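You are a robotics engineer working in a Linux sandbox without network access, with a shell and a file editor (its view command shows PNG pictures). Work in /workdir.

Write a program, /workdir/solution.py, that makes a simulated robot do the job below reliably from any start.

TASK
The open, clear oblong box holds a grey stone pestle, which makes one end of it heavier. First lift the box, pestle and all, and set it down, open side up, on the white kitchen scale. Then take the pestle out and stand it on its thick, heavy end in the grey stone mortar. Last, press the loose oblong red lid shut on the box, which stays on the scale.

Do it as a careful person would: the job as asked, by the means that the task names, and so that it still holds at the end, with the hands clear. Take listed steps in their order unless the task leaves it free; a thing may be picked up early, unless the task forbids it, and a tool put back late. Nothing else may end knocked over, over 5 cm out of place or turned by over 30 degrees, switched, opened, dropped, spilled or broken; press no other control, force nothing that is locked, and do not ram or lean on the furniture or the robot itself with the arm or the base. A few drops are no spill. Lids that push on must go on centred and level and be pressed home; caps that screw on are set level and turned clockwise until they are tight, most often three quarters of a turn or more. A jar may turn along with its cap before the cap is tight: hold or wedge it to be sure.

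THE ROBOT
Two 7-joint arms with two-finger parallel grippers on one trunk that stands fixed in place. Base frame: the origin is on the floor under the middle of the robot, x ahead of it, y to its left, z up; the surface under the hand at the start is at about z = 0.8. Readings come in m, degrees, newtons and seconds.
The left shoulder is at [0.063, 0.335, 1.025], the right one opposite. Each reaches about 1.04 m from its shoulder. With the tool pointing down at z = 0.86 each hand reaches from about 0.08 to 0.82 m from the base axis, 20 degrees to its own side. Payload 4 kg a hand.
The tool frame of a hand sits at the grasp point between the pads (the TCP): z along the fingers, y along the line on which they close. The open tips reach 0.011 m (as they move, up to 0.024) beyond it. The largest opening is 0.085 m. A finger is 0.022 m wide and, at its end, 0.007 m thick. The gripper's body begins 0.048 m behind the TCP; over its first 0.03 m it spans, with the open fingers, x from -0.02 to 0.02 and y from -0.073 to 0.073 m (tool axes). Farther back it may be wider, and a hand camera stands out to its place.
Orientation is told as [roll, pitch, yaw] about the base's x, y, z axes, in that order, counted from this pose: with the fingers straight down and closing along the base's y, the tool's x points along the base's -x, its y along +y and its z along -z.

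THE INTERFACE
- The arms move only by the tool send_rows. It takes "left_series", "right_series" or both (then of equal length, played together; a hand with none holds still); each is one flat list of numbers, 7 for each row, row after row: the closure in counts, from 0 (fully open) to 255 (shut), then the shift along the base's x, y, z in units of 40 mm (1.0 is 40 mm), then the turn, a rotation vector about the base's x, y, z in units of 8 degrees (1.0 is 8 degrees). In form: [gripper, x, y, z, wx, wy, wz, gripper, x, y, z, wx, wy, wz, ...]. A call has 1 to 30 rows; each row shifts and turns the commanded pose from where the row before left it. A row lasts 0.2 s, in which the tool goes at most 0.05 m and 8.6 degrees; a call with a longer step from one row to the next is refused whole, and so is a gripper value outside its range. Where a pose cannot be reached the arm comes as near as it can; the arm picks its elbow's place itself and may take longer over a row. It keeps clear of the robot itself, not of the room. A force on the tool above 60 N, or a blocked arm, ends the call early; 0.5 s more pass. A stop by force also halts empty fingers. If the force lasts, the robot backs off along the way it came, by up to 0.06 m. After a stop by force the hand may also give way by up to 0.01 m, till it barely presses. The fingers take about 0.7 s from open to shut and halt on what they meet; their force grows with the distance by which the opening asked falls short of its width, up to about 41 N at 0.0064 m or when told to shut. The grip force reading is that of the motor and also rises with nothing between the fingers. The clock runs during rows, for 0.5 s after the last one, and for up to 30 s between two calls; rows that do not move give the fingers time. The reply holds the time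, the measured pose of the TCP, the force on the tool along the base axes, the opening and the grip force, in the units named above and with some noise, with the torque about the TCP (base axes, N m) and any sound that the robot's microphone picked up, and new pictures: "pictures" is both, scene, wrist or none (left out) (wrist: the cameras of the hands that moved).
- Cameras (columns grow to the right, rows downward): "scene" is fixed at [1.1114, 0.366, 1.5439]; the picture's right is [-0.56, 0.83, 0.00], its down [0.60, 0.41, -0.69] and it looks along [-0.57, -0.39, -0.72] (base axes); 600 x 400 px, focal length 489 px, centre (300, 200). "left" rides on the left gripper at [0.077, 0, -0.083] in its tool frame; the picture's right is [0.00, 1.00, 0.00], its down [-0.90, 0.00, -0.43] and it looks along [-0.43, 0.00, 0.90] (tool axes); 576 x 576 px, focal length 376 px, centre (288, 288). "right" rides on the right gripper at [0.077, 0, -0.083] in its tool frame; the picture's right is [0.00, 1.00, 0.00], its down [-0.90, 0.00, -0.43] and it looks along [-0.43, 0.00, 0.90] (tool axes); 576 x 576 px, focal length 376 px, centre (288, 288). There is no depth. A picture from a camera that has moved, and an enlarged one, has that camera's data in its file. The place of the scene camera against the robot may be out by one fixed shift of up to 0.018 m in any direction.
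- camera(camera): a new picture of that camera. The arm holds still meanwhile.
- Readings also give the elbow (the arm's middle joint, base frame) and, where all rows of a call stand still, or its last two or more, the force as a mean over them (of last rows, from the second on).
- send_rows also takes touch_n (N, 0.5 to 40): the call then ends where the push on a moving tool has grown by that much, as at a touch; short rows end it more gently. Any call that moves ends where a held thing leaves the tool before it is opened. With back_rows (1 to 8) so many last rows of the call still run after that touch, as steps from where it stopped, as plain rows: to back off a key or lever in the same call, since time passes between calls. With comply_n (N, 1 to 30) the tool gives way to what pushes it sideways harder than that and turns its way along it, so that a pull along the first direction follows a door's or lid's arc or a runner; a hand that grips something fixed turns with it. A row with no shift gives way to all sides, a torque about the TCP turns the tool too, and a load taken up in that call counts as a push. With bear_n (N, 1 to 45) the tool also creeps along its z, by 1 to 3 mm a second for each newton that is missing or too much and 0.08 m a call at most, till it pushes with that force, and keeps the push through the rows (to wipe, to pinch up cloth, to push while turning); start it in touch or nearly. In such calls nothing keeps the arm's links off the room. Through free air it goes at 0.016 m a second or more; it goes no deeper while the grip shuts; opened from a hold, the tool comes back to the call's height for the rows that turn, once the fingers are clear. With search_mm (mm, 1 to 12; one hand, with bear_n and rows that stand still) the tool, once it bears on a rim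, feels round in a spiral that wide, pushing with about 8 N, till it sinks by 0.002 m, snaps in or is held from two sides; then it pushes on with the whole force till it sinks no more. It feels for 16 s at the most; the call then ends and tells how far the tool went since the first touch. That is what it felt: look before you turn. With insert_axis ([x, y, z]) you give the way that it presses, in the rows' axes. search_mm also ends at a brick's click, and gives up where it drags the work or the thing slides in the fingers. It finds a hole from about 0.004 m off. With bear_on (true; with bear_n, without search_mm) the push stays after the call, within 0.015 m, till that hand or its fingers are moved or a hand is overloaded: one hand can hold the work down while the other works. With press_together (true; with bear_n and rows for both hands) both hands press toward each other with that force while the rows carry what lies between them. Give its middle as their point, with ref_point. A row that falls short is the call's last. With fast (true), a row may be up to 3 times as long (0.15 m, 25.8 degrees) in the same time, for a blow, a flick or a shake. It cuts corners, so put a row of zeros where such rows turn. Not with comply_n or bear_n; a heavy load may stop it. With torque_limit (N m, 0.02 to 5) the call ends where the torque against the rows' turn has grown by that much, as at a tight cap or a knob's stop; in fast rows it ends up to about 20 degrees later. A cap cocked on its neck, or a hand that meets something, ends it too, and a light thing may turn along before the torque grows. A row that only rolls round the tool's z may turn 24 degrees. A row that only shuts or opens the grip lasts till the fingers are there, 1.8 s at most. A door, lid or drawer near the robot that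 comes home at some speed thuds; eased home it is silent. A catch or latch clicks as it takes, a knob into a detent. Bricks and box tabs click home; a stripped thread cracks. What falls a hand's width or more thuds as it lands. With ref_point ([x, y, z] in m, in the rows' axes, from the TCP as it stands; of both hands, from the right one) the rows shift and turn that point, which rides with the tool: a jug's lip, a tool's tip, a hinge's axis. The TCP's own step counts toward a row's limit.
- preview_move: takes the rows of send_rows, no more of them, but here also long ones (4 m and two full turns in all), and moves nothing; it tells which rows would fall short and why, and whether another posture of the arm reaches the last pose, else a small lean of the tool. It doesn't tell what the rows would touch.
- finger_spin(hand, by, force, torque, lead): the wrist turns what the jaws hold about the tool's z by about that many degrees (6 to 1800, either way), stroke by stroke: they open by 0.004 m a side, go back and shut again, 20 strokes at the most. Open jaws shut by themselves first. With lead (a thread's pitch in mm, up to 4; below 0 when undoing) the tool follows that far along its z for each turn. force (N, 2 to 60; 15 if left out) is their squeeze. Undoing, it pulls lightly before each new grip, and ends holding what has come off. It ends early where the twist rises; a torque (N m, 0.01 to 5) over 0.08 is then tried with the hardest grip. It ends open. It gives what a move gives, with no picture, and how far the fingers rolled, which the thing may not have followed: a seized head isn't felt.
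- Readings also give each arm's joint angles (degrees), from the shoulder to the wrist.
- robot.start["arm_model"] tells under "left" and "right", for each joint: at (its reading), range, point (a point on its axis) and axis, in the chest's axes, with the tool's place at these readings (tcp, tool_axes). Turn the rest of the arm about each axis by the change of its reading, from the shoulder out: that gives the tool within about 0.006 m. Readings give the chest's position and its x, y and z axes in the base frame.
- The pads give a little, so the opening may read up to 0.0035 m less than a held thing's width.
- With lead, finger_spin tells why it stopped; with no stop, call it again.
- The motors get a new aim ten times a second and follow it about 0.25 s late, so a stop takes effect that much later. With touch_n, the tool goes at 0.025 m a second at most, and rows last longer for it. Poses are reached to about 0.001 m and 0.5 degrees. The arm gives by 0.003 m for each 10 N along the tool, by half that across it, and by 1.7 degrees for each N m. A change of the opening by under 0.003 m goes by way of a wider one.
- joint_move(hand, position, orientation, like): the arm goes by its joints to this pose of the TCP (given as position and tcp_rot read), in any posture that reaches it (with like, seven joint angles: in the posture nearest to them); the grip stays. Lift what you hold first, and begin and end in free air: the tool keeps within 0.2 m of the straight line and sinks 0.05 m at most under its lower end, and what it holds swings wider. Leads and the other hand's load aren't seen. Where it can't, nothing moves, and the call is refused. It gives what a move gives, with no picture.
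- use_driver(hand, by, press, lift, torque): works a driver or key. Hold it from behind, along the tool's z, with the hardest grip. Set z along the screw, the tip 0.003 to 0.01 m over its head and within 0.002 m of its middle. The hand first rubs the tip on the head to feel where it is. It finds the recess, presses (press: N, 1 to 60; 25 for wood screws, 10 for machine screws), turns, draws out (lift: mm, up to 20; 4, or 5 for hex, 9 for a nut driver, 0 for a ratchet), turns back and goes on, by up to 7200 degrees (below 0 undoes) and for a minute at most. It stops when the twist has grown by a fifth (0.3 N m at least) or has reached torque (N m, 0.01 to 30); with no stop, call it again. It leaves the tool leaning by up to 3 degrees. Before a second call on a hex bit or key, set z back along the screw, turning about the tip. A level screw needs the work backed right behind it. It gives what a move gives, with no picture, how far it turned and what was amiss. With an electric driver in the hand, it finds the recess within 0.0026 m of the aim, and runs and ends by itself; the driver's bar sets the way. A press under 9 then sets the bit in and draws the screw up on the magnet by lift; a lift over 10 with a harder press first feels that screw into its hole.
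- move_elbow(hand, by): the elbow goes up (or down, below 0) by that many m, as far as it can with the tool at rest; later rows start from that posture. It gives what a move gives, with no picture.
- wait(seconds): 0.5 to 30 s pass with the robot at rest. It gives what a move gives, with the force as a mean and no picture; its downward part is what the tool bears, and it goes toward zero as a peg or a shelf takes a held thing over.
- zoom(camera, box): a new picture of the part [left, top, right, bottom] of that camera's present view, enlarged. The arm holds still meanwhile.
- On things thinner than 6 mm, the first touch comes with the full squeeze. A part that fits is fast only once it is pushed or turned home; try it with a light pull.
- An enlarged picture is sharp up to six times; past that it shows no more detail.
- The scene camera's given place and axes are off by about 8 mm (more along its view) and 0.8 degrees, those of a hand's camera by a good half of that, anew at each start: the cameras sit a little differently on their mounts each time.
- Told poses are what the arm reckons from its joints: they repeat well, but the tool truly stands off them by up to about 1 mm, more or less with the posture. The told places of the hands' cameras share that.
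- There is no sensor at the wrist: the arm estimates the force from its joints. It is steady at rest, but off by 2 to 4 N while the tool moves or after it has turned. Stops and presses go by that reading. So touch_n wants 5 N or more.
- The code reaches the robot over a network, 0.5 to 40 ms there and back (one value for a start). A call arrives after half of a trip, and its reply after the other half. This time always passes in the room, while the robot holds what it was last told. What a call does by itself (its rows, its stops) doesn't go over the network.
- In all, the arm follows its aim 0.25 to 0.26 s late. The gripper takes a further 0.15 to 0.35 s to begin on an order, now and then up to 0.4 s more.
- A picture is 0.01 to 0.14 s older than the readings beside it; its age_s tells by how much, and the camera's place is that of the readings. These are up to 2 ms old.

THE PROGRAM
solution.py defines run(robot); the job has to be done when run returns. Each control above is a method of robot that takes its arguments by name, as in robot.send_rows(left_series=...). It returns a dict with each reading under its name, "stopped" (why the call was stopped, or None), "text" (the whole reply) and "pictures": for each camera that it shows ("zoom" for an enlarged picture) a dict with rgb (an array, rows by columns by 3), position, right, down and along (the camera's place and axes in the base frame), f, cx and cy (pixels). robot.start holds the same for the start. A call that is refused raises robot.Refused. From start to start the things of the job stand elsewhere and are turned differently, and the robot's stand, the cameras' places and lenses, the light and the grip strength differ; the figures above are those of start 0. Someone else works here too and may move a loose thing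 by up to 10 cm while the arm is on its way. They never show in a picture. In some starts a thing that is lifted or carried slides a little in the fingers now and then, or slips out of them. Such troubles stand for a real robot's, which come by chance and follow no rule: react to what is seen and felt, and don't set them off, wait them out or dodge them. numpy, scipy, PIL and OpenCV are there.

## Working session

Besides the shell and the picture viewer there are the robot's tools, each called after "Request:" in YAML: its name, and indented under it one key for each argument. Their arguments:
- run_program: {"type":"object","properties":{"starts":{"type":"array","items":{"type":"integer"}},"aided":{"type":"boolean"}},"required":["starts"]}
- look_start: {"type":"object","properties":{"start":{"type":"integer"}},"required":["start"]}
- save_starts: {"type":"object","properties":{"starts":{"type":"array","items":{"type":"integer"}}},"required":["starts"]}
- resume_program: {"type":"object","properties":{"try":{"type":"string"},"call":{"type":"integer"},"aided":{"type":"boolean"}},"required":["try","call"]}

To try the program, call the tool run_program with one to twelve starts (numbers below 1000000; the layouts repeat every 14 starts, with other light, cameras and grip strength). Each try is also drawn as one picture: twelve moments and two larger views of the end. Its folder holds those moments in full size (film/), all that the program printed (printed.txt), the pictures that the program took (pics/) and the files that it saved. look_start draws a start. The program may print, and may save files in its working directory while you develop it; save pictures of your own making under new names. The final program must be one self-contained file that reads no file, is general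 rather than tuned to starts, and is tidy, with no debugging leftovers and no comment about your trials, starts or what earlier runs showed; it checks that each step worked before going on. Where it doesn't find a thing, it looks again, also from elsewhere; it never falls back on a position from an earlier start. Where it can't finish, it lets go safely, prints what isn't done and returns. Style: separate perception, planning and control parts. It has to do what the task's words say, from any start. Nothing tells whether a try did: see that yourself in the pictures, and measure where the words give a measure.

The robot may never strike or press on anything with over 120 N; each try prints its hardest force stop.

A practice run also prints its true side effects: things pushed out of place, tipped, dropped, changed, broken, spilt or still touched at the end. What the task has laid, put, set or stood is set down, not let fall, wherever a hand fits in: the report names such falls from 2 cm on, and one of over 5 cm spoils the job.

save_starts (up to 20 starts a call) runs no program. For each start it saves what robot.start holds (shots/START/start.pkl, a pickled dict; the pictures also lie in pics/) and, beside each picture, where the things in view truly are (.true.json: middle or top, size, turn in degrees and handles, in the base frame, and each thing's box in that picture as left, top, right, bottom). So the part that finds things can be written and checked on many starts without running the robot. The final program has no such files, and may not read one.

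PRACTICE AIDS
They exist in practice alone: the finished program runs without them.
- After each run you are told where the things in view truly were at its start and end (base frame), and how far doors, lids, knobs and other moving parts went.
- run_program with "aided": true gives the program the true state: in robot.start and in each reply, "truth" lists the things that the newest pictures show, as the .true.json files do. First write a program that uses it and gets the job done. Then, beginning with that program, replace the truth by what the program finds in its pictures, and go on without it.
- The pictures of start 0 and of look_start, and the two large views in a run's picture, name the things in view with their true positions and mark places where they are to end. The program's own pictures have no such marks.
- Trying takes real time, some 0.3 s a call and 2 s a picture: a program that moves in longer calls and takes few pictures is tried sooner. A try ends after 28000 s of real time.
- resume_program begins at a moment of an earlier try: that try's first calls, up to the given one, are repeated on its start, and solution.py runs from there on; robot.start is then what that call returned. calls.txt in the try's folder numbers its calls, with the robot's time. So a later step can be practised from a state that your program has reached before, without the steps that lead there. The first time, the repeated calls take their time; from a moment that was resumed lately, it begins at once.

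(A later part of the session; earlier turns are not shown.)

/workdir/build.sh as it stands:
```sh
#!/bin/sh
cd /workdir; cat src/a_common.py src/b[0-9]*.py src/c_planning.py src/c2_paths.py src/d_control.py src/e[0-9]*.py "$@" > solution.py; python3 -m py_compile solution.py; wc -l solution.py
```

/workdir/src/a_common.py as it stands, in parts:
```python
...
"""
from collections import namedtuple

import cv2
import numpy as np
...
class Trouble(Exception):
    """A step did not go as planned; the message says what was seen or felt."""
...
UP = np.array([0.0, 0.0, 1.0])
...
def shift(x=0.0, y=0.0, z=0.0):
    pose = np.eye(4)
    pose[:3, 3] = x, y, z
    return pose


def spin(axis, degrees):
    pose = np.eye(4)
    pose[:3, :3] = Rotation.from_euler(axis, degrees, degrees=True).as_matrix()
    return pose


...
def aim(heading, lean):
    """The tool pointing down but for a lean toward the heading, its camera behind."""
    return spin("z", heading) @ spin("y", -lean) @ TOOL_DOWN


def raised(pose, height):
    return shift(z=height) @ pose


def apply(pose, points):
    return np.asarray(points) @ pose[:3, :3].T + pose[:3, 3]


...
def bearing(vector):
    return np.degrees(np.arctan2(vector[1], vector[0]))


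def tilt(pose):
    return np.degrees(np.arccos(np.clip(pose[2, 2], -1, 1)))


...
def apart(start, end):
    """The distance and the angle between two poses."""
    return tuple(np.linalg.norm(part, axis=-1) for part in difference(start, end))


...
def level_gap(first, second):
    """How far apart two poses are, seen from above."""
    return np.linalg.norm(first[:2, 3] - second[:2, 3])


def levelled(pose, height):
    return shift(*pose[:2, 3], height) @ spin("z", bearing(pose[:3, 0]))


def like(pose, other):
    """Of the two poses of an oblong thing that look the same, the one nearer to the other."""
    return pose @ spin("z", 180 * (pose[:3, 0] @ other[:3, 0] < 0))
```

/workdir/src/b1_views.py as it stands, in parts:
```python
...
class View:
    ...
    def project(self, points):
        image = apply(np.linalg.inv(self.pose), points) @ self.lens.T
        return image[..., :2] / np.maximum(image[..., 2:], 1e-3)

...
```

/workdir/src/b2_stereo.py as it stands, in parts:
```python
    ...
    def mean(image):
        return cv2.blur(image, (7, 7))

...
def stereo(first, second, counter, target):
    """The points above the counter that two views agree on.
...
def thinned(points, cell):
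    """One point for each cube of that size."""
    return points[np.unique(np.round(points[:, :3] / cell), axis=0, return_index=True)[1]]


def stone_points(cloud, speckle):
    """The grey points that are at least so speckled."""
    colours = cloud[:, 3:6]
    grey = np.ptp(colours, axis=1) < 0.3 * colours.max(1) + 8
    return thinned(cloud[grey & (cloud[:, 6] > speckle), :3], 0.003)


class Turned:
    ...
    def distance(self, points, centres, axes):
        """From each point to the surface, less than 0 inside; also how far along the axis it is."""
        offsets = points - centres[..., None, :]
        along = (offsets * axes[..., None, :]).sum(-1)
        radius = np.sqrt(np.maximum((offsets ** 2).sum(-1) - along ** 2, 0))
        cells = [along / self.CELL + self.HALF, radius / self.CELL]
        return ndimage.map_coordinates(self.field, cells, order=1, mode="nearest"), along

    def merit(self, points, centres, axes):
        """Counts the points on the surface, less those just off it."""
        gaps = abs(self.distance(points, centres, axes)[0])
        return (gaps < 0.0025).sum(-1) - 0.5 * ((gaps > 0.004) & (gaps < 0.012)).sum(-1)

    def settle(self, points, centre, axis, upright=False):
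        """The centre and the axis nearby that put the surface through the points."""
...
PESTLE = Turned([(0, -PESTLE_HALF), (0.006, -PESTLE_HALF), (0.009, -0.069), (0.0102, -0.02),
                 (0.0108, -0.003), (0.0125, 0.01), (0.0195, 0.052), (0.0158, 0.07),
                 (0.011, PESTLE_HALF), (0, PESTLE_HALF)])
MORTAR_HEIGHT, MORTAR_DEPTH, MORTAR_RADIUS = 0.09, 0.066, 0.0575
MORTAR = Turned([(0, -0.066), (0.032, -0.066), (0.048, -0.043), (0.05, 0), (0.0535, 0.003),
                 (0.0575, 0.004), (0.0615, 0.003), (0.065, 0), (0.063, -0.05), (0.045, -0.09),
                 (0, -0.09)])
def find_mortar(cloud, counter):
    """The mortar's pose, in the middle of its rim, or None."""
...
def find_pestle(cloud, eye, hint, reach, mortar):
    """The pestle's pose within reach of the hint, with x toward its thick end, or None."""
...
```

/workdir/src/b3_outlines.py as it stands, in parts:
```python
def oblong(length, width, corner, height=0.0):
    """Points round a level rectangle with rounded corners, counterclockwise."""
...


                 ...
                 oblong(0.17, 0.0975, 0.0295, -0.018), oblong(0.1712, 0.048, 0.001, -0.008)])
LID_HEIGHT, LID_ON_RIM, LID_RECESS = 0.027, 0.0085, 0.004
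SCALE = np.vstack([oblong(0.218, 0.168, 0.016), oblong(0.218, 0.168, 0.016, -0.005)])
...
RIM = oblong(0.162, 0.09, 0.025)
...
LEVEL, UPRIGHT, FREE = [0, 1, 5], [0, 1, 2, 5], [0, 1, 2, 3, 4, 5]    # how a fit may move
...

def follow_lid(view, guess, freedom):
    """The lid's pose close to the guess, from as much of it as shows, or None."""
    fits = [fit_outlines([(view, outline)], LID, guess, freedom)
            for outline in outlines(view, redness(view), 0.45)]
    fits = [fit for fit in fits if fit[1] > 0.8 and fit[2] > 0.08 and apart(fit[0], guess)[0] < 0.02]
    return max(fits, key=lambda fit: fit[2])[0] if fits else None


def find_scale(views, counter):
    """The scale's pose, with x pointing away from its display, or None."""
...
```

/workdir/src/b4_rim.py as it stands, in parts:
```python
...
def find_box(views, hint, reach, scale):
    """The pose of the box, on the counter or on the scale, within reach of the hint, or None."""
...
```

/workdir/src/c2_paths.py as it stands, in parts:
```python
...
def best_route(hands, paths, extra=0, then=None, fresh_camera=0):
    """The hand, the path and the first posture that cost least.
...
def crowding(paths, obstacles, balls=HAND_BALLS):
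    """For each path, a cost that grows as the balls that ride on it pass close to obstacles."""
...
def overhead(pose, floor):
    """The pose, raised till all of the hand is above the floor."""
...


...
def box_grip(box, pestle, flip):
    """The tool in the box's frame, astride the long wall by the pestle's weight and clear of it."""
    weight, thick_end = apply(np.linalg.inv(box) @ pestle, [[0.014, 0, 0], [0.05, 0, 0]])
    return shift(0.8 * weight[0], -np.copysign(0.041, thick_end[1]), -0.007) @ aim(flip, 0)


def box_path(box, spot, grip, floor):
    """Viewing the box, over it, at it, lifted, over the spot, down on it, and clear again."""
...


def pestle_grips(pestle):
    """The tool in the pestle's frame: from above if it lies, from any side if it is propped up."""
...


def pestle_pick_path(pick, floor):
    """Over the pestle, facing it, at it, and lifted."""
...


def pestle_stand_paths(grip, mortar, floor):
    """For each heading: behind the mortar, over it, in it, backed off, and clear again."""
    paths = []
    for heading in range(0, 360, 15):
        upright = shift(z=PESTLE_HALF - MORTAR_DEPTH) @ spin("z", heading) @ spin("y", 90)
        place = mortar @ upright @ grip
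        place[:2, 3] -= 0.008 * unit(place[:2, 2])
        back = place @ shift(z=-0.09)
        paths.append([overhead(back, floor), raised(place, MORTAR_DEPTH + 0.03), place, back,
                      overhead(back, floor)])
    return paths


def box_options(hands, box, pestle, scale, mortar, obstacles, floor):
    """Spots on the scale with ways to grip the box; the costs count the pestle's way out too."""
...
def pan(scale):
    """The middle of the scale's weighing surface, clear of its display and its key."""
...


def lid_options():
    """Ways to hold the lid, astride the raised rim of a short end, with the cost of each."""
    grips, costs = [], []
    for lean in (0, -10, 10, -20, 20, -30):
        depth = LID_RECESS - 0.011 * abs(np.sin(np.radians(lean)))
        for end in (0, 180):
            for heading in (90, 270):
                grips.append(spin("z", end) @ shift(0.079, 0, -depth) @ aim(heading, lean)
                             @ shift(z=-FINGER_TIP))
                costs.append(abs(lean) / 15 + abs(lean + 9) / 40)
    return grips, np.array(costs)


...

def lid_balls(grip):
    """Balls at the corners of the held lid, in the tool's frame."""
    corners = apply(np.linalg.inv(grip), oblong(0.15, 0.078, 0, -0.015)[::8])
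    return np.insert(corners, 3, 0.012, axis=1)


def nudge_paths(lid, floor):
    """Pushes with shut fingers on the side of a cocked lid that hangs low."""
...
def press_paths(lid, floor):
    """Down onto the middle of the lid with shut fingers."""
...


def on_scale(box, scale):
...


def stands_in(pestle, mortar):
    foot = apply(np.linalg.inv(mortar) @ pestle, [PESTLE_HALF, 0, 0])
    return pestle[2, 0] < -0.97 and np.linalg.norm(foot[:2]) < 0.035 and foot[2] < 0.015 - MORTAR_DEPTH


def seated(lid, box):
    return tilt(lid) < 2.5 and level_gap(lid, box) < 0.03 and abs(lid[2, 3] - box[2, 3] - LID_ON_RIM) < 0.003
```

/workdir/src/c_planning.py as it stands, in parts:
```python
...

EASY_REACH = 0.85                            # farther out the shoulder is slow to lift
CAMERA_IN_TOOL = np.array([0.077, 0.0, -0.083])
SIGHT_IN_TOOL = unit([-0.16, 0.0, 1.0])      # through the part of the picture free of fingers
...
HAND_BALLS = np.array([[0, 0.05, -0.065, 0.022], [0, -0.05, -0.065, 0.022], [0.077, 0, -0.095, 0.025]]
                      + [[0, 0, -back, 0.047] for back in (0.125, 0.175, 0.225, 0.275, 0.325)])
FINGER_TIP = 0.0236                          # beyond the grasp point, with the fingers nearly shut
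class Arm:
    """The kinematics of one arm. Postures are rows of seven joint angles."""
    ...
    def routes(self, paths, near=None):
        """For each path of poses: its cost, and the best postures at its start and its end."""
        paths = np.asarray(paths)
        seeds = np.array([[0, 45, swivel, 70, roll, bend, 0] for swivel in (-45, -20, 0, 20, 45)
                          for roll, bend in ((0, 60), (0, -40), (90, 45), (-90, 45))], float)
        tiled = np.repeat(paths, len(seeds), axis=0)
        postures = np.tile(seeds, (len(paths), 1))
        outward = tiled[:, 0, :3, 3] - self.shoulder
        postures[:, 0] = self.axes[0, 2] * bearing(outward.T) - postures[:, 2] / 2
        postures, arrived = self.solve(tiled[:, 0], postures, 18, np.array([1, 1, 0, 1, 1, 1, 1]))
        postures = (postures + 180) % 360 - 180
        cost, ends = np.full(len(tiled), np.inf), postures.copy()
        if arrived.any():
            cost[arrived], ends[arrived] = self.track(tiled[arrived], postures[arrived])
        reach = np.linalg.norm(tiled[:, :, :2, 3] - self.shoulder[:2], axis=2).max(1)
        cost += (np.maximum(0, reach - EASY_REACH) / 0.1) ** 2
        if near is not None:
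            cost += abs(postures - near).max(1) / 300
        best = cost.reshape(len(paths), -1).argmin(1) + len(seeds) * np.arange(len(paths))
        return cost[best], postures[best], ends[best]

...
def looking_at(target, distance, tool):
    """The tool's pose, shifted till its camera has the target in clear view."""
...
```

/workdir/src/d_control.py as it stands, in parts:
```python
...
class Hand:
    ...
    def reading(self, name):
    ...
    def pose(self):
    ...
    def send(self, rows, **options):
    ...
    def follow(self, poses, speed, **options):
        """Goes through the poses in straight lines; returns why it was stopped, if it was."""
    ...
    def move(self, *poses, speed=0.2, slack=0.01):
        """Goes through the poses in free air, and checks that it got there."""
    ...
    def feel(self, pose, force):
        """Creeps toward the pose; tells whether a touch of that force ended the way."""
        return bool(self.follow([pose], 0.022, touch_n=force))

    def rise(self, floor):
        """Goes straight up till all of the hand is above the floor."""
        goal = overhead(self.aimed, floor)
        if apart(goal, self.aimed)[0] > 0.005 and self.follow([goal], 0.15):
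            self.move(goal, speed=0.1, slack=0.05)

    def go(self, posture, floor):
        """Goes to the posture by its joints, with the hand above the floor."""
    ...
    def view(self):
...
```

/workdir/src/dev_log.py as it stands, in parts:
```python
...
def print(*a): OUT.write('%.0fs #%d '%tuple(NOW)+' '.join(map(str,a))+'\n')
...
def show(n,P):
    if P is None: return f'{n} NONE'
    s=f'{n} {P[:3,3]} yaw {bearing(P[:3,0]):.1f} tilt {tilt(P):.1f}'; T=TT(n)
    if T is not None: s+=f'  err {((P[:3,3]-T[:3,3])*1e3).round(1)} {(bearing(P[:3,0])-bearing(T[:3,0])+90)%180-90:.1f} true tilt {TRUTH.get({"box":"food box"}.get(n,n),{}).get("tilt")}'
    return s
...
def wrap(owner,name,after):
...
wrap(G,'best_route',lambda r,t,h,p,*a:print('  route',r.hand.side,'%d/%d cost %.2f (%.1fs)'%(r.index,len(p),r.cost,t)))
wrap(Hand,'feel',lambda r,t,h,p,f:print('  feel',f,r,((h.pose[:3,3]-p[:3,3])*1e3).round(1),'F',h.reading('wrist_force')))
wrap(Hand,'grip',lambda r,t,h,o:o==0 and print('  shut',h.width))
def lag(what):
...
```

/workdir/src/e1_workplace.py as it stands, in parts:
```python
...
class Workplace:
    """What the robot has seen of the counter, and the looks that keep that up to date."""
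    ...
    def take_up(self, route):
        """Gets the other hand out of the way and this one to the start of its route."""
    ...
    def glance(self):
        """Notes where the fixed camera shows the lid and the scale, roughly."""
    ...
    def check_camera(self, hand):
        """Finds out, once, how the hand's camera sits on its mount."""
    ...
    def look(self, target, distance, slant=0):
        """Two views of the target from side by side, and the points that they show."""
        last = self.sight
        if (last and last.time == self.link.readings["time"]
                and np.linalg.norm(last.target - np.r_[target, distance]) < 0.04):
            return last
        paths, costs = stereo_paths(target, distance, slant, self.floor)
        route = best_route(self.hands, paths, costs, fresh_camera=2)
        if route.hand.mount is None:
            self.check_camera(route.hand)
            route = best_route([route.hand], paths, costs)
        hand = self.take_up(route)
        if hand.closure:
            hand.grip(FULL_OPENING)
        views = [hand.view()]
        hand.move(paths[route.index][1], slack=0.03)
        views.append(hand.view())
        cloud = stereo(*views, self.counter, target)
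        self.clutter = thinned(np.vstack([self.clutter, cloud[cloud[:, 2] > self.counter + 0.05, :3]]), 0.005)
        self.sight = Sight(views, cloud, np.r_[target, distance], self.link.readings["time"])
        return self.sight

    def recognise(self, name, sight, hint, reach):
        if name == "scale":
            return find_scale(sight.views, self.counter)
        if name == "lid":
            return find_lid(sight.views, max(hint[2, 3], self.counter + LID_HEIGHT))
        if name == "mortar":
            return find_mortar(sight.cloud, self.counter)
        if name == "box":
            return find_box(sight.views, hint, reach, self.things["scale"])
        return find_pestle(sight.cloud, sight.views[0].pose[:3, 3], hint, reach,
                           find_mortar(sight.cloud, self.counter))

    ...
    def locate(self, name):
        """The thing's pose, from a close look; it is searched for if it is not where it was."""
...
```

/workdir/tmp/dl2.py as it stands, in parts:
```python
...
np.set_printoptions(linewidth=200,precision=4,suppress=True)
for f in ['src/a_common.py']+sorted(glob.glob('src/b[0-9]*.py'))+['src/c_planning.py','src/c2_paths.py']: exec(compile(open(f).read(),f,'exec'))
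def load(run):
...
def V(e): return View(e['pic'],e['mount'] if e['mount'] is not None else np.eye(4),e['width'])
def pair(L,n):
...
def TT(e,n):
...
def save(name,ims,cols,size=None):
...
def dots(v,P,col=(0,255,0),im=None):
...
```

View /workdir/tmp/o.png

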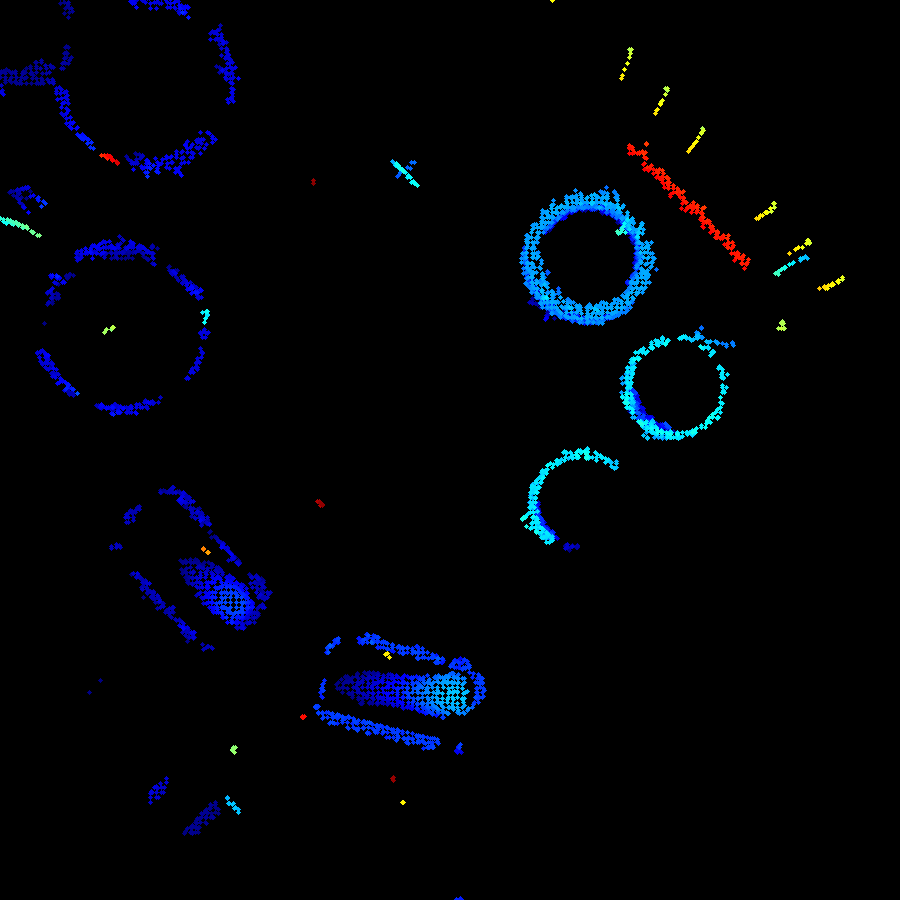

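```bash
cd /workdir && cat > tmp/w8.py <<'EOF'
exec(open('tmp/dl2.py').read())
st=pickle.load(open('shots/8/start.pkl','rb')); arms=[Arm(st,s) for s in ('left','right')]
C=pickle.load(open('tmp/C204.pkl','rb'))
n=KDTree(C).query_ball_point(C,0.03,return_length=True); print(np.percentile(n,[1,2,5,10,50])); C=C[n>=20]
M=shift(0.993,-0.138,0.8906); P=shift(0.559,0.05,0.861)@spin('z',-95)@spin('y',-18)
for h in (M,P,shift(0.682,0.26,0)): C=C[np.linalg.norm(C[:,:2]-h[:2,3],axis=1)>0.1]
O=np.vstack([C,apply(M,oblong(0.125,0.125,0.0625))]); K=KDTree(O)
g=pestle_grips(P)[0]
for h in range(140,200,5):
    Mh=M@spin('z',h); S=pestle_stand_paths(g,Mh,1.0)[0]
    gaps=K.query(apply(S[2],HAND_BALLS[:,:3]))[0]-HAND_BALLS[:,3]
    r=arms[1].routes([S]); r2=arms[1].routes([S[1:3]])
    print(round(bearing(S[2][:3,2])),crowding([S],O).round(1),(gaps*1e3).round(),r[0].round(1),r2[0].round(1),r2[1].round(),r2[2].round())
EOF
python3 tmp/w8.py; python3 - <<'EOF'
import pickle
st=pickle.load(open('/workdir/shots/8/start.pkl','rb')); print(st['arm_model']['right']['range'])
EOF
```

```text
[ 8. 10. 21. 32. 94.]
-40 [0.] [ 28.  28.  97.  47.  69.  81. 100. 127.] [inf] [inf] [[ 38.  94. -45.   2. 110.  66. -66.]] [[ 38.  94. -45.   2. 110.  66. -66.]]
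-35 [0.1] [ 28.  27.  97.  47.  55.  65.  81. 108.] [inf] [inf] [[ 35.  91. -45.   2. 110.  62. -67.]] [[ 35.  91. -45.   2. 110.  62. -67.]]
-30 [0.1] [25. 27. 97. 47. 41. 50. 64. 91.] [inf] [inf] [[ 27.  84. -45.   5. 116.  62. -79.]] [[ 27.  84. -45.   5. 116.  62. -79.]]
-25 [0.6] [19. 28. 97. 41. 29. 38. 49. 78.] [1.8] [1.8] [[  29.   77.   20.   17. -129.  -49.  100.]] [[  30.   84.   24.   20. -126.  -46.   89.]]
-20 [2.3] [13. 27. 97. 34. 20. 28. 38. 67.] [0.8] [0.8] [[  25.   71.    0.   32. -101.  -44.   89.]] [[ 26.  78.   5.  34. -97. -41.  77.]]
-15 [4.9] [ 8. 28. 97. 28. 13. 23. 33. 62.] [0.7] [0.7] [[ 23.  67.   0.  41. -95. -37.  83.]] [[ 25.  74.   6.  43. -87. -35.  68.]]
-10 [6.5] [ 5. 28. 96. 24. 10. 22. 33. 59.] [0.7] [0.7] [[ 22.  64.   0.  48. -87. -30.  76.]] [[ 23.  71.   5.  49. -75. -29.  58.]]
-5 [8.2] [ 5. 27. 92. 14.  6. 27. 37. 63.] [0.7] [0.7] [[ 19.  62.   0.  53. -77. -24.  68.]] [[ 20.  70.   2.  54. -60. -27.  48.]]
0 [9.2] [ 6. 28. 89.  5.  4. 26. 46. 69.] [0.7] [0.7] [[  17.   60.    0.   56.  116.   18. -123.]] [[  15.   68.   -6.   57.  136.   26. -138.]]
5 [9.7] [ 6. 27. 86. -3.  7. 28. 58. 80.] [0.7] [0.7] [[ 15.  59.   0.  58. -43. -14.  39.]] [[ 11.  68. -10.  59. -30. -24.  33.]]
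10 [11.3] [ 7. 28. 83. -8.  8. 32. 67. 96.] [0.7] [0.7] [[ 12.  59.   0.  59. -11. -11.  11.]] [[ 11.  67.  -3.  60.  -8. -21.  10.]]
15 [13.3] [  8.  28.  82. -10.   3.  37.  71. 114.] [0.7] [0.7] [[ 10.  59.   0.  59.  25. -12. -23.]] [[ 13.  67.   7.  60.  18. -22. -21.]]
[[-175.0, 175.0], [-126.0, 126.0], [-175.0, 175.0], [2.0, 145.0], [-175.0, 175.0], [-117.0, 117.0], [-175.0, 175.0]]
```

```bash
cd /workdir && cut -c1-200 runs/030_start203/out.txt | sed 's/true tilt/tt/' | awk '/STEP box_onto_scale True/{f=1} /STEP pestle_into_mortar True/{f=0} f'; grep -h 'feel 9' runs/030*/out.txt; cat > tmp/w9.py <<'EOF'
exec(open('tmp/dl2.py').read())
for run in ('029','030_start201','030_start202','030_start203','030_start204'):
    out=[]
    for e in load(run):
        if e['mount'] is None or 'food box' not in e['truth']: continue
        v=V(e); S=TT(e,'scale'); px=v.project(apply(S,SCALE))
        if px.min()>0 and px.max()<576 and np.mean(v.clear[px[:,1].astype(int),px[:,0].astype(int)])>0.9 and level_gap(TT(e,'box'),S)<0.05:
            P=find_scale([v],0.8); out.append((e['n'],None if P is None else (round(level_gap(P,S)*1e3),round(apart(P,S)[1]))))
    print(run,out[:24])
EOF
python3 tmp/w9.py
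```

```text
134s #78 STEP box_onto_scale True
134s #78   route left 35/80 cost 0.31 (0.6s)
147s #84 see mortar [0.9782 0.0223 0.8905] yaw 0.0 tilt 0.0  err [ 1.2 -0.7  0.5] 0.0 tt 0  (0.2s)
147s #84   route left 4/80 cost 0.12 (0.7s)
156s #90 see pestle [0.597  0.0114 0.8612] yaw -66.3 tilt 18.4  err [ 1.  -0.6  0.2] -1.3 tt 18  (2.0s)
156s #90   route left 0/1 cost 3.94 (0.3s)
171s #94   feel 8 False [ 0.   0.  -0.2] F [-1.  -0.5  2.8]
172s #95   shut 0.0281
174s #96   route left 10/24 cost 1.48 (0.2s)
192s #100    stop send_rows row 26 (left hand): the force on the tool changed by as much as was asked; the commanded 
192s #100   feel 9 True [ 0.3 -0.6  9.9] F [0.7 0.2 1.7]
197s #103 STEP pestle_into_mortar False
197s #103   route left 35/80 cost 0.48 (0.9s)
209s #112 see mortar [0.9786 0.0223 0.8905] yaw 0.0 tilt 0.0  err [ 1.6 -0.7  0.5] 0.0 tt 0  (0.1s)
209s #112 see pestle [0.9705 0.0256 0.9175] yaw -22.3 tilt 85.6  err [ 1.5 -1.4 18.5] 11.7 tt 93  (1.8s)
209s #112   route left 9/18 cost 2.39 (0.6s)
225s #117   feel 8 False [-0.5  0.2 -0.9] F [ 0.3 -0.4  0.5]
227s #118   shut 0.0275
228s #119   route left 11/24 cost 1.21 (0.1s)
238s #122    stop send_rows row 22 (left hand): the force on the tool changed by as much as was asked; the commanded 
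238s #122   feel 9 True [ 0.2  0.7 28.8] F [ 1.4 -0.3  2.4]
244s #125 STEP pestle_into_mortar False
244s #125   route left 36/80 cost 0.44 (0.5s)
256s #134 see mortar [0.9783 0.0225 0.8905] yaw 0.0 tilt 0.0  err [ 1.3 -0.5  0.5] 0.0 tt 0  (0.1s)
256s #134 see pestle [0.964  0.027  0.8992] yaw -31.9 tilt 87.4  err [ 1.  -0.   0.2] -5.9 tt 93  (1.4s)
203s #110   feel 9 True [ 0.6  0.2 18.1] F [0.7 0.8 0.5]
234s #120   feel 9 True [ 0.4 -0.2 22.1] F [ 2.7 -0.9 -1.1]
192s #100   feel 9 True [ 0.3 -0.6  9.9] F [0.7 0.2 1.7]
238s #122   feel 9 True [ 0.2  0.7 28.8] F [ 1.4 -0.3  2.4]
029 [(100, (1, 179)), (103, (0, 179)), (112, (1, 179)), (115, (0, 179)), (148, (1, 1)), (151, (1, 1)), (182, (1, 1)), (185, (2, 1)), (189, (2, 179)), (215, (1, 1)), (218, (2, 1)), (222, (1, 179)), (248, (1, 1)), (251, (2, 1)), (255, (1, 179)), (281, (2, 1)), (284, (2, 1)), (288, (2, 179)), (314, (1, 1)), (317, (2, 1)), (321, (1, 179)), (347, (1, 1)), (350, (2, 1)), (354, (2, 179))]
030_start201 [(84, (1, 180)), (87, (1, 180)), (96, (1, 180)), (99, (1, 180)), (131, (1, 0)), (134, (0, 0)), (139, (1, 0)), (166, (1, 0)), (169, (1, 0)), (173, (1, 0))]
030_start202 [(94, (1, 180)), (97, (1, 180)), (106, (1, 180)), (109, (1, 180)), (141, (1, 0)), (144, (1, 0)), (149, (2, 0)), (152, (2, 0)), (182, (1, 0)), (185, (1, 0)), (216, (1, 180)), (219, (1, 180)), (230, (1, 180)), (233, (1, 180)), (242, (1, 180)), (245, (1, 180)), (254, (2, 180)), (257, (1, 180)), (266, (1, 180)), (269, (1, 180)), (278, (2, 180)), (281, (1, 180)), (290, (2, 180)), (293, (2, 180))]
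030_start203 [(75, (2, 179)), (78, (3, 179)), (87, (2, 179)), (90, (3, 179)), (143, (2, 1)), (146, (3, 1)), (150, (1, 1)), (176, None), (179, None), (188, None), (191, None), (200, None), (203, None), (212, None), (215, None), (224, None), (227, None), (236, None), (239, None), (248, None), (251, None), (260, None), (263, None)]
030_start204 [(81, (1, 0)), (84, (1, 0)), (93, (0, 0)), (96, (1, 0))]
```

```bash
cd /workdir && cat > tmp/w10.py <<'EOF'
exec(open('tmp/dl2.py').read())
ims=[]
for run,n,z in (('030_start203',112,0.8005),('030_start203',134,0.8005),('030_start201',122,0.8),('030_start202',131,0.8)):
    L=load(run); vs,e=pair(L,n); M=TT(e,'mortar'); c=stereo(*vs,z,M[:3,3]); m=find_mortar(c,z)
    hint=shift(*M[:2,3],0.9)@spin('y',90)
    P=find_pestle(c,vs[0].pose[:3,3],hint,0.11,m); pts=stone_points(c,1.25); pts=pts[MORTAR.distance(pts,m[:3,3],UP)[0]>0.005]; pts=pts[np.linalg.norm(pts[:,:2]-M[:2,3],axis=1)<0.1]
    T=TT(e,'pestle'); print(P[:3,3]-T[:3,3],PESTLE.merit(pts,P[:3,3],P[:3,0]),PESTLE.merit(pts,*PESTLE.settle(pts,T[:3,3],-UP)),len(pts))
    ims.append(dots(vs[0],pts)[:400,100:500])
    g,al=PESTLE.distance(pts,P[:3,3],P[:3,0]); r=np.linalg.norm(np.cross(pts-P[:3,3],P[:3,0]),axis=1); im=np.zeros((400,400,3))
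    for a,b in zip(al,r): im[int(np.clip(200+a*2000,0,399)),int(np.clip(100+b*4000,0,399))]=255
    cv2.polylines(im,[np.int32(PESTLE.section*[4000,2000]+[100,200])],False,(255,0,0)); ims.append(im)
save('tmp/o.png',ims,4)
EOF
python3 tmp/w10.py
```

```text
[ 0.0014 -0.0014  0.0172] 309.0 295.0 387
[0.0011 0.     0.0003] 312.5 312.5 367
[ 0.     -0.0009 -0.0009] 433.5 433.5 598
[-0.0007 -0.0005  0.0014] 378.0 361.0 455
```

View /workdir/tmp/o.png

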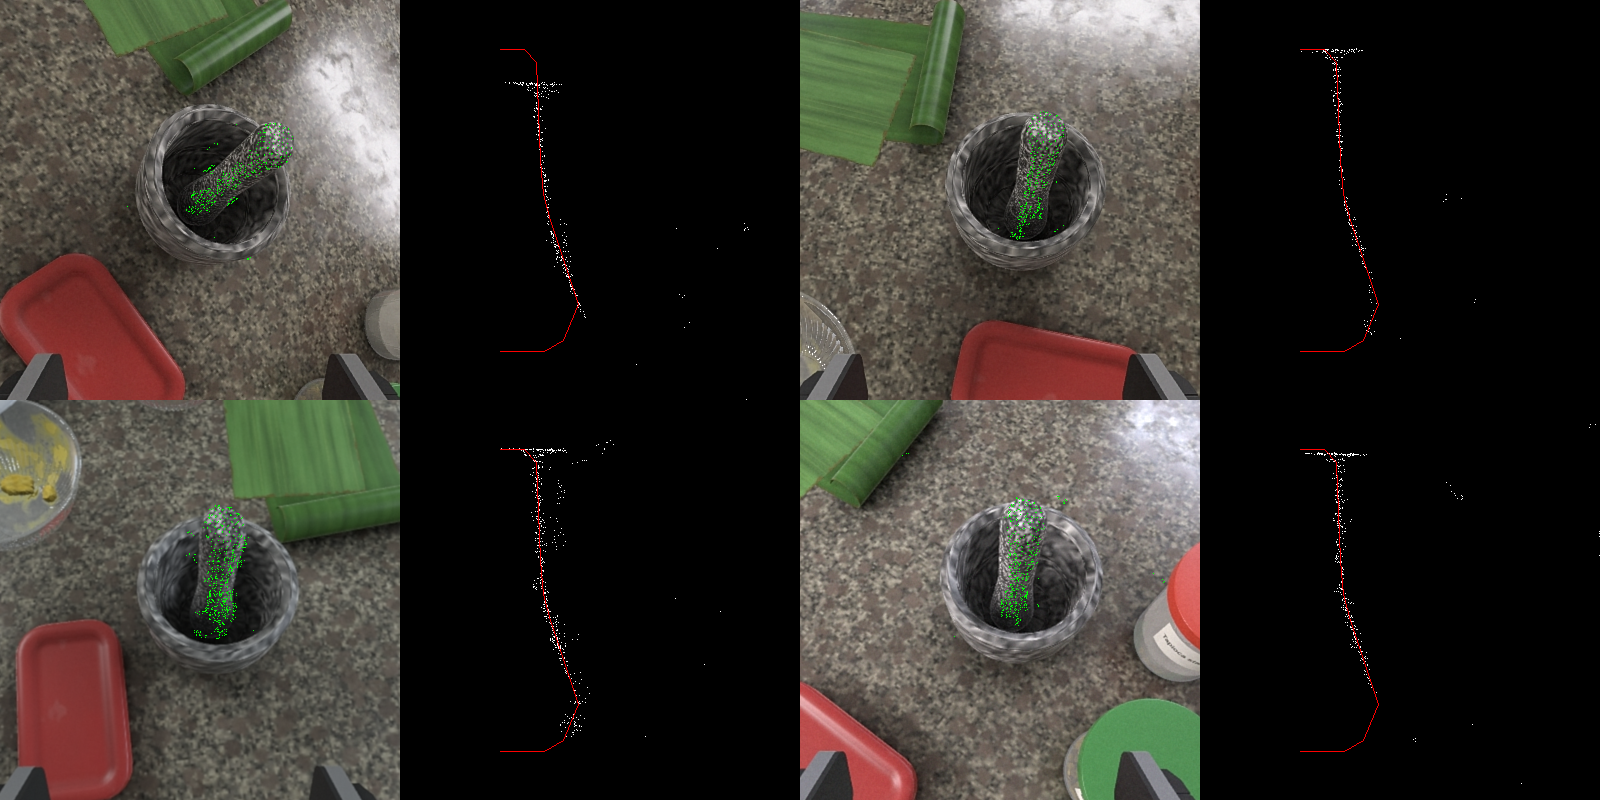

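```bash
cd /workdir && python3 - <<'EOF'
def edit(f,*pairs):
    s=open(f).read()
    for a,b in pairs:
        assert s.count(a)==1,(f,a,s.count(a))
        s=s.replace(a,b)
    open(f,'w').write(s)
def cut(f,a,b,new):
    s=open(f).read(); i=s.index(a); j=s.index(b,i) if b else len(s); open(f,'w').write(s[:i]+new+s[j:])
edit('src/c_planning.py',
 ("EASY_REACH = 0.85                            # farther out the shoulder is slow to lift\n",
  "EASY_REACH, FULL_REACH = 0.85, 0.985         # far out the shoulder can hardly lift the arm\n"),
 ("        cost += (np.maximum(0, reach - EASY_REACH) / 0.1) ** 2\n",
  "        cost += np.where(reach < FULL_REACH, (np.maximum(0, reach - EASY_REACH) / 0.09) ** 3, np.inf)\n"))
edit('src/b2_stereo.py',
 ("def stone_points(",'''def tall_points(cloud, counter):
    """The points high enough to be in a hand's way, without the strays of false matches."""
    points = thinned(cloud[cloud[:, 2] > counter + 0.05, :3], 0.005)
    return points[KDTree(points).query_ball_point(points, 0.03, return_length=True) >= 16]


def stone_points('''))
edit('src/e1_workplace.py',
 ("cloud[cloud[:, 2] > self.counter + 0.05, :3]]), 0.005)","tall_points(cloud, self.counter)]), 0.005)"),
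 ('''            return find_box(sight.views, hint, reach, self.things["scale"])
''','''            scale = find_scale(sight.views, self.counter)
            if scale is not None:
                self.things["scale"] = like(scale, self.things["scale"])
            return find_box(sight.views, hint, reach, self.things["scale"])
'''))
edit('src/c2_paths.py',
 ("    for heading in range(0, 360, 15):\n        upright","    for heading in bearing(mortar[:3, 3]) + np.arange(105, 256, 5):\n        upright"),
 ("MORTAR_DEPTH + 0.03), place, back,","MORTAR_DEPTH + 0.045), place, back,"),
 ("foot[2] < 0.015 - MORTAR_DEPTH","foot[2] < 0.03 - MORTAR_DEPTH"),
 ("return tilt(lid) < 2.5 and level_gap(lid, box) < 0.03 and abs(lid[2, 3] - box[2, 3] - LID_ON_RIM) < 0.003",
  "return tilt(lid) < 3.5 and level_gap(lid, box) < 0.03 and abs(lid[2, 3] - box[2, 3] - LID_ON_RIM + 0.001) < 0.004"))
cut('src/c2_paths.py','def lid_options','def lid_balls','''def lid_grip(heading, lean):
    """The tool in the lid's frame, astride the raised rim of the short end toward x."""
    depth = LID_RECESS - 0.011 * abs(np.sin(np.radians(lean)))
    return shift(0.079, 0, -depth) @ aim(heading, lean) @ shift(z=-FINGER_TIP)


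def hooking_on(seat):
    """The lid's way onto the box, which leaves little play.

    Tilted, the lid hooks its far end over the rim and draws that up, then one side likewise;
    so the box is within the lid's skirt when the rest comes down.
    """
    #          along    across   above  roll  pitch
    stages = [(-0.005, -0.0045, 0.042, 7, -7),
              (-0.005, -0.0045, 0.019, 7, -7),
              (0.002, -0.0045, 0.019, 7, -7),
              (0.002, -0.0045, 0.009, 7, 0),
              (0.002, 0.0025, 0.009, 7, 0),
              (0.001, 0.0015, 0.0, 0, 0)]
    return [seat @ shift(along, across, above - LID_SKIRT) @ spin("xy", angles) @ shift(z=LID_SKIRT)
            for along, across, above, *angles in stages]


def lid_path(lid, way, grip, floor):
    """Over the way's end, viewing that, viewing the lid, at it, lifted, the way, and clear."""
    pick, place = lid @ grip, way[-1] @ grip
    see_place, see_lid = looking_at(way[-1][:3, 3], 0.22, place), looking_at(lid[:3, 3], 0.22, pick)
    lifted = raised(pick, max(way[0][2, 3] - lid[2, 3] - 0.01, 0.035))
    return [overhead(see_place, floor), see_place, see_lid, pick, lifted,
            *(pose @ grip for pose in way), overhead(place, floor)]


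def lid_options(lid, seat, way_to, bystanders, box, floor):
    """Ways to take the lid to the seat, as (lid, seat, grip), with their paths and costs.

    The lid and the seat are turned so that x points to the end that is held.
    """
    options, paths, costs = [], [], []
    for lean, heading, end, turn in product((0, -10, 10, -20, 20, -30), (90, 270), (0, 180), (0, 180)):
        start, goal, grip = lid @ spin("z", end), seat @ spin("z", turn), lid_grip(heading, lean)
        path = lid_path(start, way_to(goal), grip, floor)
        distance, angle = apart(path[4], path[5])
        options.append((start, goal, grip))
        paths.append(path)
        costs.append(abs(lean) / 15 + abs(lean + 9) / 40 + 2 * distance + angle / 90
                     + crowding([path[4:6]], bystanders, lid_balls(grip))[0])
    return options, paths, costs + crowding(paths, np.vstack([bystanders, box]))


''')
edit('src/a_common.py',("from collections import namedtuple\n","from collections import namedtuple\nfrom itertools import product\n"))
edit('src/b3_outlines.py',("LID_HEIGHT, LID_ON_RIM, LID_RECESS = 0.027, 0.0085, 0.004","LID_HEIGHT, LID_SKIRT, LID_RECESS, LID_ON_RIM = 0.027, 0.018, 0.004, 0.0085"))
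edit('src/c2_paths.py',('''    weight, thick_end = apply(np.linalg.inv(box) @ pestle, [[0.014, 0, 0], [0.05, 0, 0]])
''','''    weight, thick_end = apply(np.linalg.inv(box) @ pestle, [[0.014, 0, 0], [0.05, 0, 0]])
'''))
edit('src/d_control.py',('''    def rise(self, floor):''','''    def press(self, force):
        """Bears along the fingers with that force for a moment; gives the force that was felt."""
        self.send([[self.closure, 0, 0, 0, 0, 0, 0]] * 12, bear_n=force)
        self.aimed = self.pose
        return np.linalg.norm(self.reading("wrist_force"))

    def rise(self, floor):'''))
EOF
cat > src/e2_job.py <<'EOF'


HOLDS = {"box": (0.004, 0.012), "pestle": (0.015, 0.04), "lid": (0.009, 0.015)}


def check_hold(hand, name):
    thinnest, thickest = HOLDS[name]
    if not thinnest < hand.width < thickest:
        raise Trouble(f"the {name} is not firmly in the fingers (opening {hand.width:.4f} m)")


def put_back(hand, pick, lifted, posture=None):
    """Sets down what the hand still holds, if it can then where it was picked up, and lets go."""
    if hand.width > 0.004 and level_gap(hand.pose, pick) > 0.015:
        try:
            hand.move(raised(hand.aimed, max(0, lifted[2, 3] - hand.aimed[2, 3])), slack=0.03)
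            if posture is not None:
                hand.go(posture, 0)
            hand.move(lifted, speed=0.12)
        except Trouble as trouble:
            print(f"Putting back: {trouble}")
    if hand.width > 0.004:
        hand.feel(raised(hand.aimed, pick[2, 3] - hand.aimed[2, 3]), 9)
    hand.grip(hand.width + 0.016)


class Job:
    """The steps of the job. Each looks first, and returns True if it sees that it is done."""

    def __init__(self, robot):
        self.place = Workplace(robot)
        self.things = self.place.things
        self.lid_home = None
        self.nudges = 0
        self.pressed = False

    def get_bearings(self):
        self.place.glance()
        self.place.locate("scale")
        self.place.locate("mortar")
        return True

    def box_onto_scale(self):
        box = self.place.locate("box")
        self.things.setdefault("pestle", box)
        pestle = self.place.locate("pestle")
        if on_scale(box, self.things["scale"]):
            return True
        self.carry_box(box, pestle)
        return False

    def carry_box(self, box, pestle):
        place = self.place
        scale = place.locate("scale")
        laden = level_gap(pestle, box) < 0.05
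        load = pestle if laden else box
        options, costs = box_options(place.hands, box, load, scale, self.things["mortar"],
                                     place.obstacles("mortar"), place.floor)
        paths = [box_path(box, spot, box_grip(box, load, flip), place.floor) for spot, flip in options]
        route = best_route(place.hands, paths, laden * costs + crowding(paths, place.obstacles("mortar")))
        place.check_camera(route.hand)
        hand = place.take_up(route)
        spot, flip = options[route.index]
        grip = box_grip(box, load, flip)

        seen = find_box([hand.view()], box, 0.02, scale)
        if seen is None or level_gap(seen, box) > 0.01:
            raise Trouble("the box is not where it was")
        pick, lifted, over, down = box_path(like(seen, box), spot, grip, place.floor)[2:6]
        hand.grip(0.022)
        hand.move(lifted)
        if hand.feel(pick, 8) and apart(hand.pose, pick)[0] > 0.01:
            raise Trouble("the fingers met something on their way down the box's wall")
        try:
            hand.grip(0)
            check_hold(hand, "box")
            firm = hand.width
            hand.move(lifted, speed=0.1)
            check_hold(hand, "box")
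            if hand.width > firm + 0.0012:
                raise Trouble("the box has tilted in the fingers")
            hand.move(over, speed=0.15)
            hand.feel(raised(down, -0.002), 14)
        except Trouble:
            put_back(hand, pick, lifted)
            raise
        hand.grip(0.022)
        self.things["box"] = spot
        if laden:
            self.things["pestle"] = spot @ np.linalg.inv(box) @ pestle

    def pestle_into_mortar(self):
        place = self.place
        mortar, pestle = place.locate("mortar"), place.locate("pestle")
        if stands_in(pestle, mortar):
            return True
        grips = pestle_grips(pestle)
        picks = [pestle_pick_path(pestle @ grip, place.floor) for grip in grips]
        stands = pestle_stand_paths(grips[0], mortar, place.floor)
        obstacles = place.obstacles("mortar")
        stand_costs = crowding(stands, obstacles)
        route = best_route(place.hands, picks, crowding(picks, obstacles), then=(stands, stand_costs))
        hand = place.take_up(route)
        _, facing, pick, lifted = picks[route.index]
        hand.grip(0.043)
        hand.move(facing, pick @ shift(z=-0.035))
        if hand.feel(pick, 8) and apart(hand.pose, pick)[0] > 0.008:
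            hand.move(facing)
            raise Trouble("the fingers met something on their way to the pestle")
        posture = None
        try:
            hand.grip(0)
            check_hold(hand, "pestle")
            hand.move(lifted, speed=0.15)
            check_hold(hand, "pestle")
            posture = hand.posture
            route = best_route([hand], stands, stand_costs)
            hand.go(route.posture, place.floor)
            check_hold(hand, "pestle")
            _, over, down, _, _ = stands[route.index]
            hand.move(over, speed=0.12)
            touched = hand.feel(raised(down, -0.015), 9)
            check_hold(hand, "pestle")
            if not touched or hand.pose[2, 3] > down[2, 3] + 0.04:
                raise Trouble("the pestle did not come down on the mortar's floor")
        except Trouble:
            put_back(hand, pick, lifted, posture)
            raise
        hand.grip(hand.width + 0.008)
        hand.grip(0.055)
        self.things["pestle"] = down @ np.linalg.inv(grips[0])
        hand.move(hand.aimed @ shift(z=-0.09), speed=0.07, slack=0.03)
        return False

    def lid_onto_box(self):
        place = self.place
        lid, box = place.locate("lid"), self.things["box"]
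        if seated(lid, box):
            return True
        if level_gap(lid, box) < 0.04 and lid[2, 3] > box[2, 3] - 0.01:
            if tilt(lid) > 3.5 and self.nudges < 2:
                self.nudges += 1
                self.nudge(lid)
            else:
                self.carry_lid(lid, self.lid_home, onto_box=False)
            return False
        if self.lid_home is None:
            self.lid_home = levelled(lid, place.counter + LID_HEIGHT)
        self.nudges = 0
        box = place.locate("box")
        if on_scale(box, self.things["scale"]):
            self.carry_lid(lid, raised(box, LID_ON_RIM), onto_box=True)
        else:
            self.carry_box(box, self.things["pestle"])
        return False

    def carry_lid(self, lid, seat, onto_box):
        place = self.place
        if tilt(lid) < 3.5 and abs(lid[2, 3] - place.counter - LID_HEIGHT) < 0.004:
            lid = levelled(lid, place.counter + LID_HEIGHT)
        way_to = hooking_on if onto_box else lambda seat: [raised(seat, 0.1), seat]
        options, paths, costs = lid_options(lid, seat, way_to, place.obstacles("mortar", "pestle"),
                                            place.obstacles("box"), place.floor)
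        route = best_route(place.hands, paths, costs)
        place.check_camera(route.hand)
        hand = place.take_up(route)
        lid, seat, grip = options[route.index]
        see_seat, see_lid = paths[route.index][1:3]

        if onto_box:
            views = []
            for step in (-0.015, 0.015):
                hand.move(see_seat @ shift(y=step))
                views.append(hand.view())
            box = find_box(views, raised(seat, -LID_ON_RIM), 0.02, self.things["scale"])
            if box is None or level_gap(box, seat) > 0.01:
                raise Trouble("the box is not where it was")
            self.things["box"] = box
            seat = raised(like(box, seat), LID_ON_RIM)
        hand.grip(0.024)
        hand.move(see_lid)
        lid = follow_lid(hand.view(), lid)
        if lid is None:
            raise Trouble("the lid is not where it was")
        pick, lifted, over, *way = lid_path(lid, way_to(seat), grip, place.floor)[3:-1]
        hand.move(raised(pick, 0.014))
        hand.feel(raised(pick, -0.002), 6)
        try:
            hand.grip(0)
            check_hold(hand, "lid")
            hand.move(lifted, over)
            check_hold(hand, "lid")
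        except Trouble:
            put_back(hand, pick, lifted)
            raise
        self.things["lid"] = seat
        hand.feel(way, 10)
        hand.view()
        hand.grip(0.02)

    def nudge(self, lid):
        paths = nudge_paths(lid, self.place.floor)
        route = best_route(self.place.hands, paths, np.resize([0, 0.5, 0.5], len(paths)))
        hand = self.place.take_up(route)
        _, start, end = paths[route.index]
        hand.grip(0)
        hand.move(raised(start, 0.035))
        hand.feel(start, 6)
        hand.follow([end], 0.015)
        hand.move(start)

    def press_lid(self):
        place = self.place
        if not self.lid_onto_box():
            self.pressed = False
            return False
        lid = self.things["lid"]
        if self.pressed:
            if level_gap(lid, pan(self.things["scale"])) > 0.04:
                raise Trouble("the box has slid toward the scale's edge")
            return True
        paths = press_paths(lid, place.floor)
        route = best_route(place.hands, paths, crowding(paths, place.obstacles("mortar", "pestle")))
        hand = place.take_up(route)
        touch = paths[route.index][1]
        hand.grip(0)
        hand.move(raised(touch, 0.015))
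        hand.feel(raised(touch, -0.006), 6)
        if apart(hand.pose, touch)[0] < 0.005:
            self.pressed = hand.press(40) > 30 and apart(hand.pose, touch)[0] < 0.01
        return False

    def achieve(self, step, attempts):
        """Repeats a step till it sees that it is done."""
        for _ in range(attempts):
            try:
                if step():
                    return True
            except Trouble as trouble:
                print(f"{step.__name__}: {trouble}")
        return False

    def withdraw(self):
        for hand in self.place.hands:
            try:
                hand.rise(self.place.floor)
            except Trouble as trouble:
                print(f"Withdrawing: {trouble}")


def run(robot):
    job = Job(robot)
    steps = [(job.get_bearings, 2, "finding the scale and the mortar"),
             (job.box_onto_scale, 7, "setting the box on the scale"),
             (job.pestle_into_mortar, 7, "standing the pestle in the mortar"),
             (job.press_lid, 9, "pressing the lid shut on the box"),
             (job.pestle_into_mortar, 4, "seeing that the pestle still stands")]
    while steps and job.achieve(*steps[0][:2]):
        steps.pop(0)
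    job.withdraw()
    print("Not done: " + "; ".join(step[2] for step in steps) if steps else "The job is done.")
EOF
python3 - <<'EOF'
import os; os.chdir('/workdir')
def edit(f,*pairs):
    s=open(f).read()
    for a,b in pairs:
        assert s.count(a)==1,(f,a,s.count(a))
        s=s.replace(a,b)
    open(f,'w').write(s)
edit('src/b3_outlines.py',("def follow_lid(view, guess, freedom):","def follow_lid(view, guess):"),("LID, guess, freedom)","LID, guess, LEVEL)"))
edit('src/d_control.py',('''        """Creeps toward the pose; tells whether a touch of that force ended the way."""
        return bool(self.follow([pose], 0.022, touch_n=force))''','''        """Creeps toward the pose, or through poses; tells whether a touch of that force ended it."""
        return bool(self.follow(np.reshape(pose, (-1, 4, 4)), 0.022, touch_n=force))'''))
edit('src/dev_log.py',("((h.pose[:3,3]-p[:3,3])*1e3)","((h.pose[:3,3]-np.reshape(p,(-1,4,4))[-1][:3,3])*1e3)"),
 ("wrap(Hand,'grip'","""wrap(Hand,'press',lambda r,t,h,f:print('  press',round(r,1),h.pose[:3,3],h.reading('wrist_force')))
def state(r,t,*a):
    l,b=TRUTH.get('lid'),TRUTH.get('food box')
    if l and b: print('   truth lid',l['centre'],l['yaw'],l['tilt'],'box',b['centre'],b['yaw'],b['tilt'])
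wrap(Job,'carry_lid',state)
wrap(Hand,'grip'"""))
EOF
cat > tmp/ed.py <<'EOF'
import os; os.chdir('/workdir')
def edit(f,*pairs):
    s=open(f).read()
    for a,b in pairs:
        assert s.count(a)==1,(f,a,s.count(a))
        s=s.replace(a,b)
    open(f,'w').write(s)
def cut(f,a,b,new):
    s=open(f).read(); i=s.index(a); j=s.index(b,i) if b else len(s); open(f,'w').write(s[:i]+new+s[j:])
EOF
cat > rep.sh <<'EOF'
#!/bin/sh
# brief report of runs: ./rep.sh 031 [from-pattern]
for d in runs/$1*; do echo == $d; grep -v 'route\|STEP .* False\|STEP lid_onto\|force on the tool changed' $d/out.txt | sed 's/true tilt/tt/; s/the commanded pose.*//; s/(\([0-9.]*\)s)//; s/  */ /g' | cut -c1-150 | awk -v p="${2:-STEP pestle_into_mortar True}" '$0~p{f=1} f||/: |stop|NONE|lag hop/' | head -${3:-45}; done
EOF
chmod +x rep.sh
cat > tmp/w11.py <<'EOF'
exec(open('tmp/dl2.py').read())
st=pickle.load(open('shots/8/start.pkl','rb'))
class H: pass
hands=[]
for s in ('left','right'):
    h=H(); h.arm=Arm(st,s); h.posture=h.arm.rest; h.handicap=0; h.mount=1; h.side=s; hands.append(h)
O=apply(shift(0.993,-0.138,0.89),oblong(0.125,0.125,0.0625)); seat=shift(0.557,0.05,0.887)@spin('z',76); lid=shift(0.792,0.127,0.827)@spin('z',45)
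t=time.time(); o,p,c=lid_options(lid,seat,hooking_on,O,apply(seat,RIM),1.0); r=best_route(hands,p,c); print(r,time.time()-t)
for P in hooking_on(np.eye(4)): print((apply(P,[[-0.083,-0.024,-0.027],[-0.083,0.024,-0.027],[0.083,-0.024,-0.027],[0,-0.046,-0.018],[0,0.046,-0.018]])*1e3+[0,0,8.5]).round().tolist())
EOF
python3 tmp/w11.py; ./build.sh src/dev_log.py
```

```text
Route(cost=np.float64(2.0521947663658127), hand=<__main__.H object at 0x7fbfd94f7230>, index=np.int64(15), posture=array([ 46.822 ,  22.3451,  20.    ,  85.2381,  -5.4651,  64.0202, -12.8735])) 0.7872076034545898
[[-86.0, -27.0, 11.0], [-87.0, 20.0, 16.0], [79.0, -27.0, 31.0], [-4.0, -50.0, 27.0], [-6.0, 41.0, 38.0]]
[[-86.0, -27.0, -12.0], [-87.0, 20.0, -7.0], [79.0, -27.0, 8.0], [-4.0, -50.0, 4.0], [-6.0, 41.0, 15.0]]
[[-79.0, -27.0, -12.0], [-80.0, 20.0, -7.0], [86.0, -27.0, 8.0], [3.0, -50.0, 4.0], [1.0, 41.0, 15.0]]
[[-81.0, -27.0, -12.0], [-81.0, 20.0, -7.0], [85.0, -27.0, -12.0], [2.0, -50.0, -6.0], [2.0, 41.0, 5.0]]
[[-81.0, -20.0, -12.0], [-81.0, 27.0, -7.0], [85.0, -20.0, -12.0], [2.0, -43.0, -6.0], [2.0, 48.0, 5.0]]
[[-82.0, -22.0, -18.0], [-82.0, 26.0, -18.0], [84.0, -22.0, -18.0], [1.0, -44.0, -10.0], [1.0, 48.0, -10.0]]
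1579 solution.py
```

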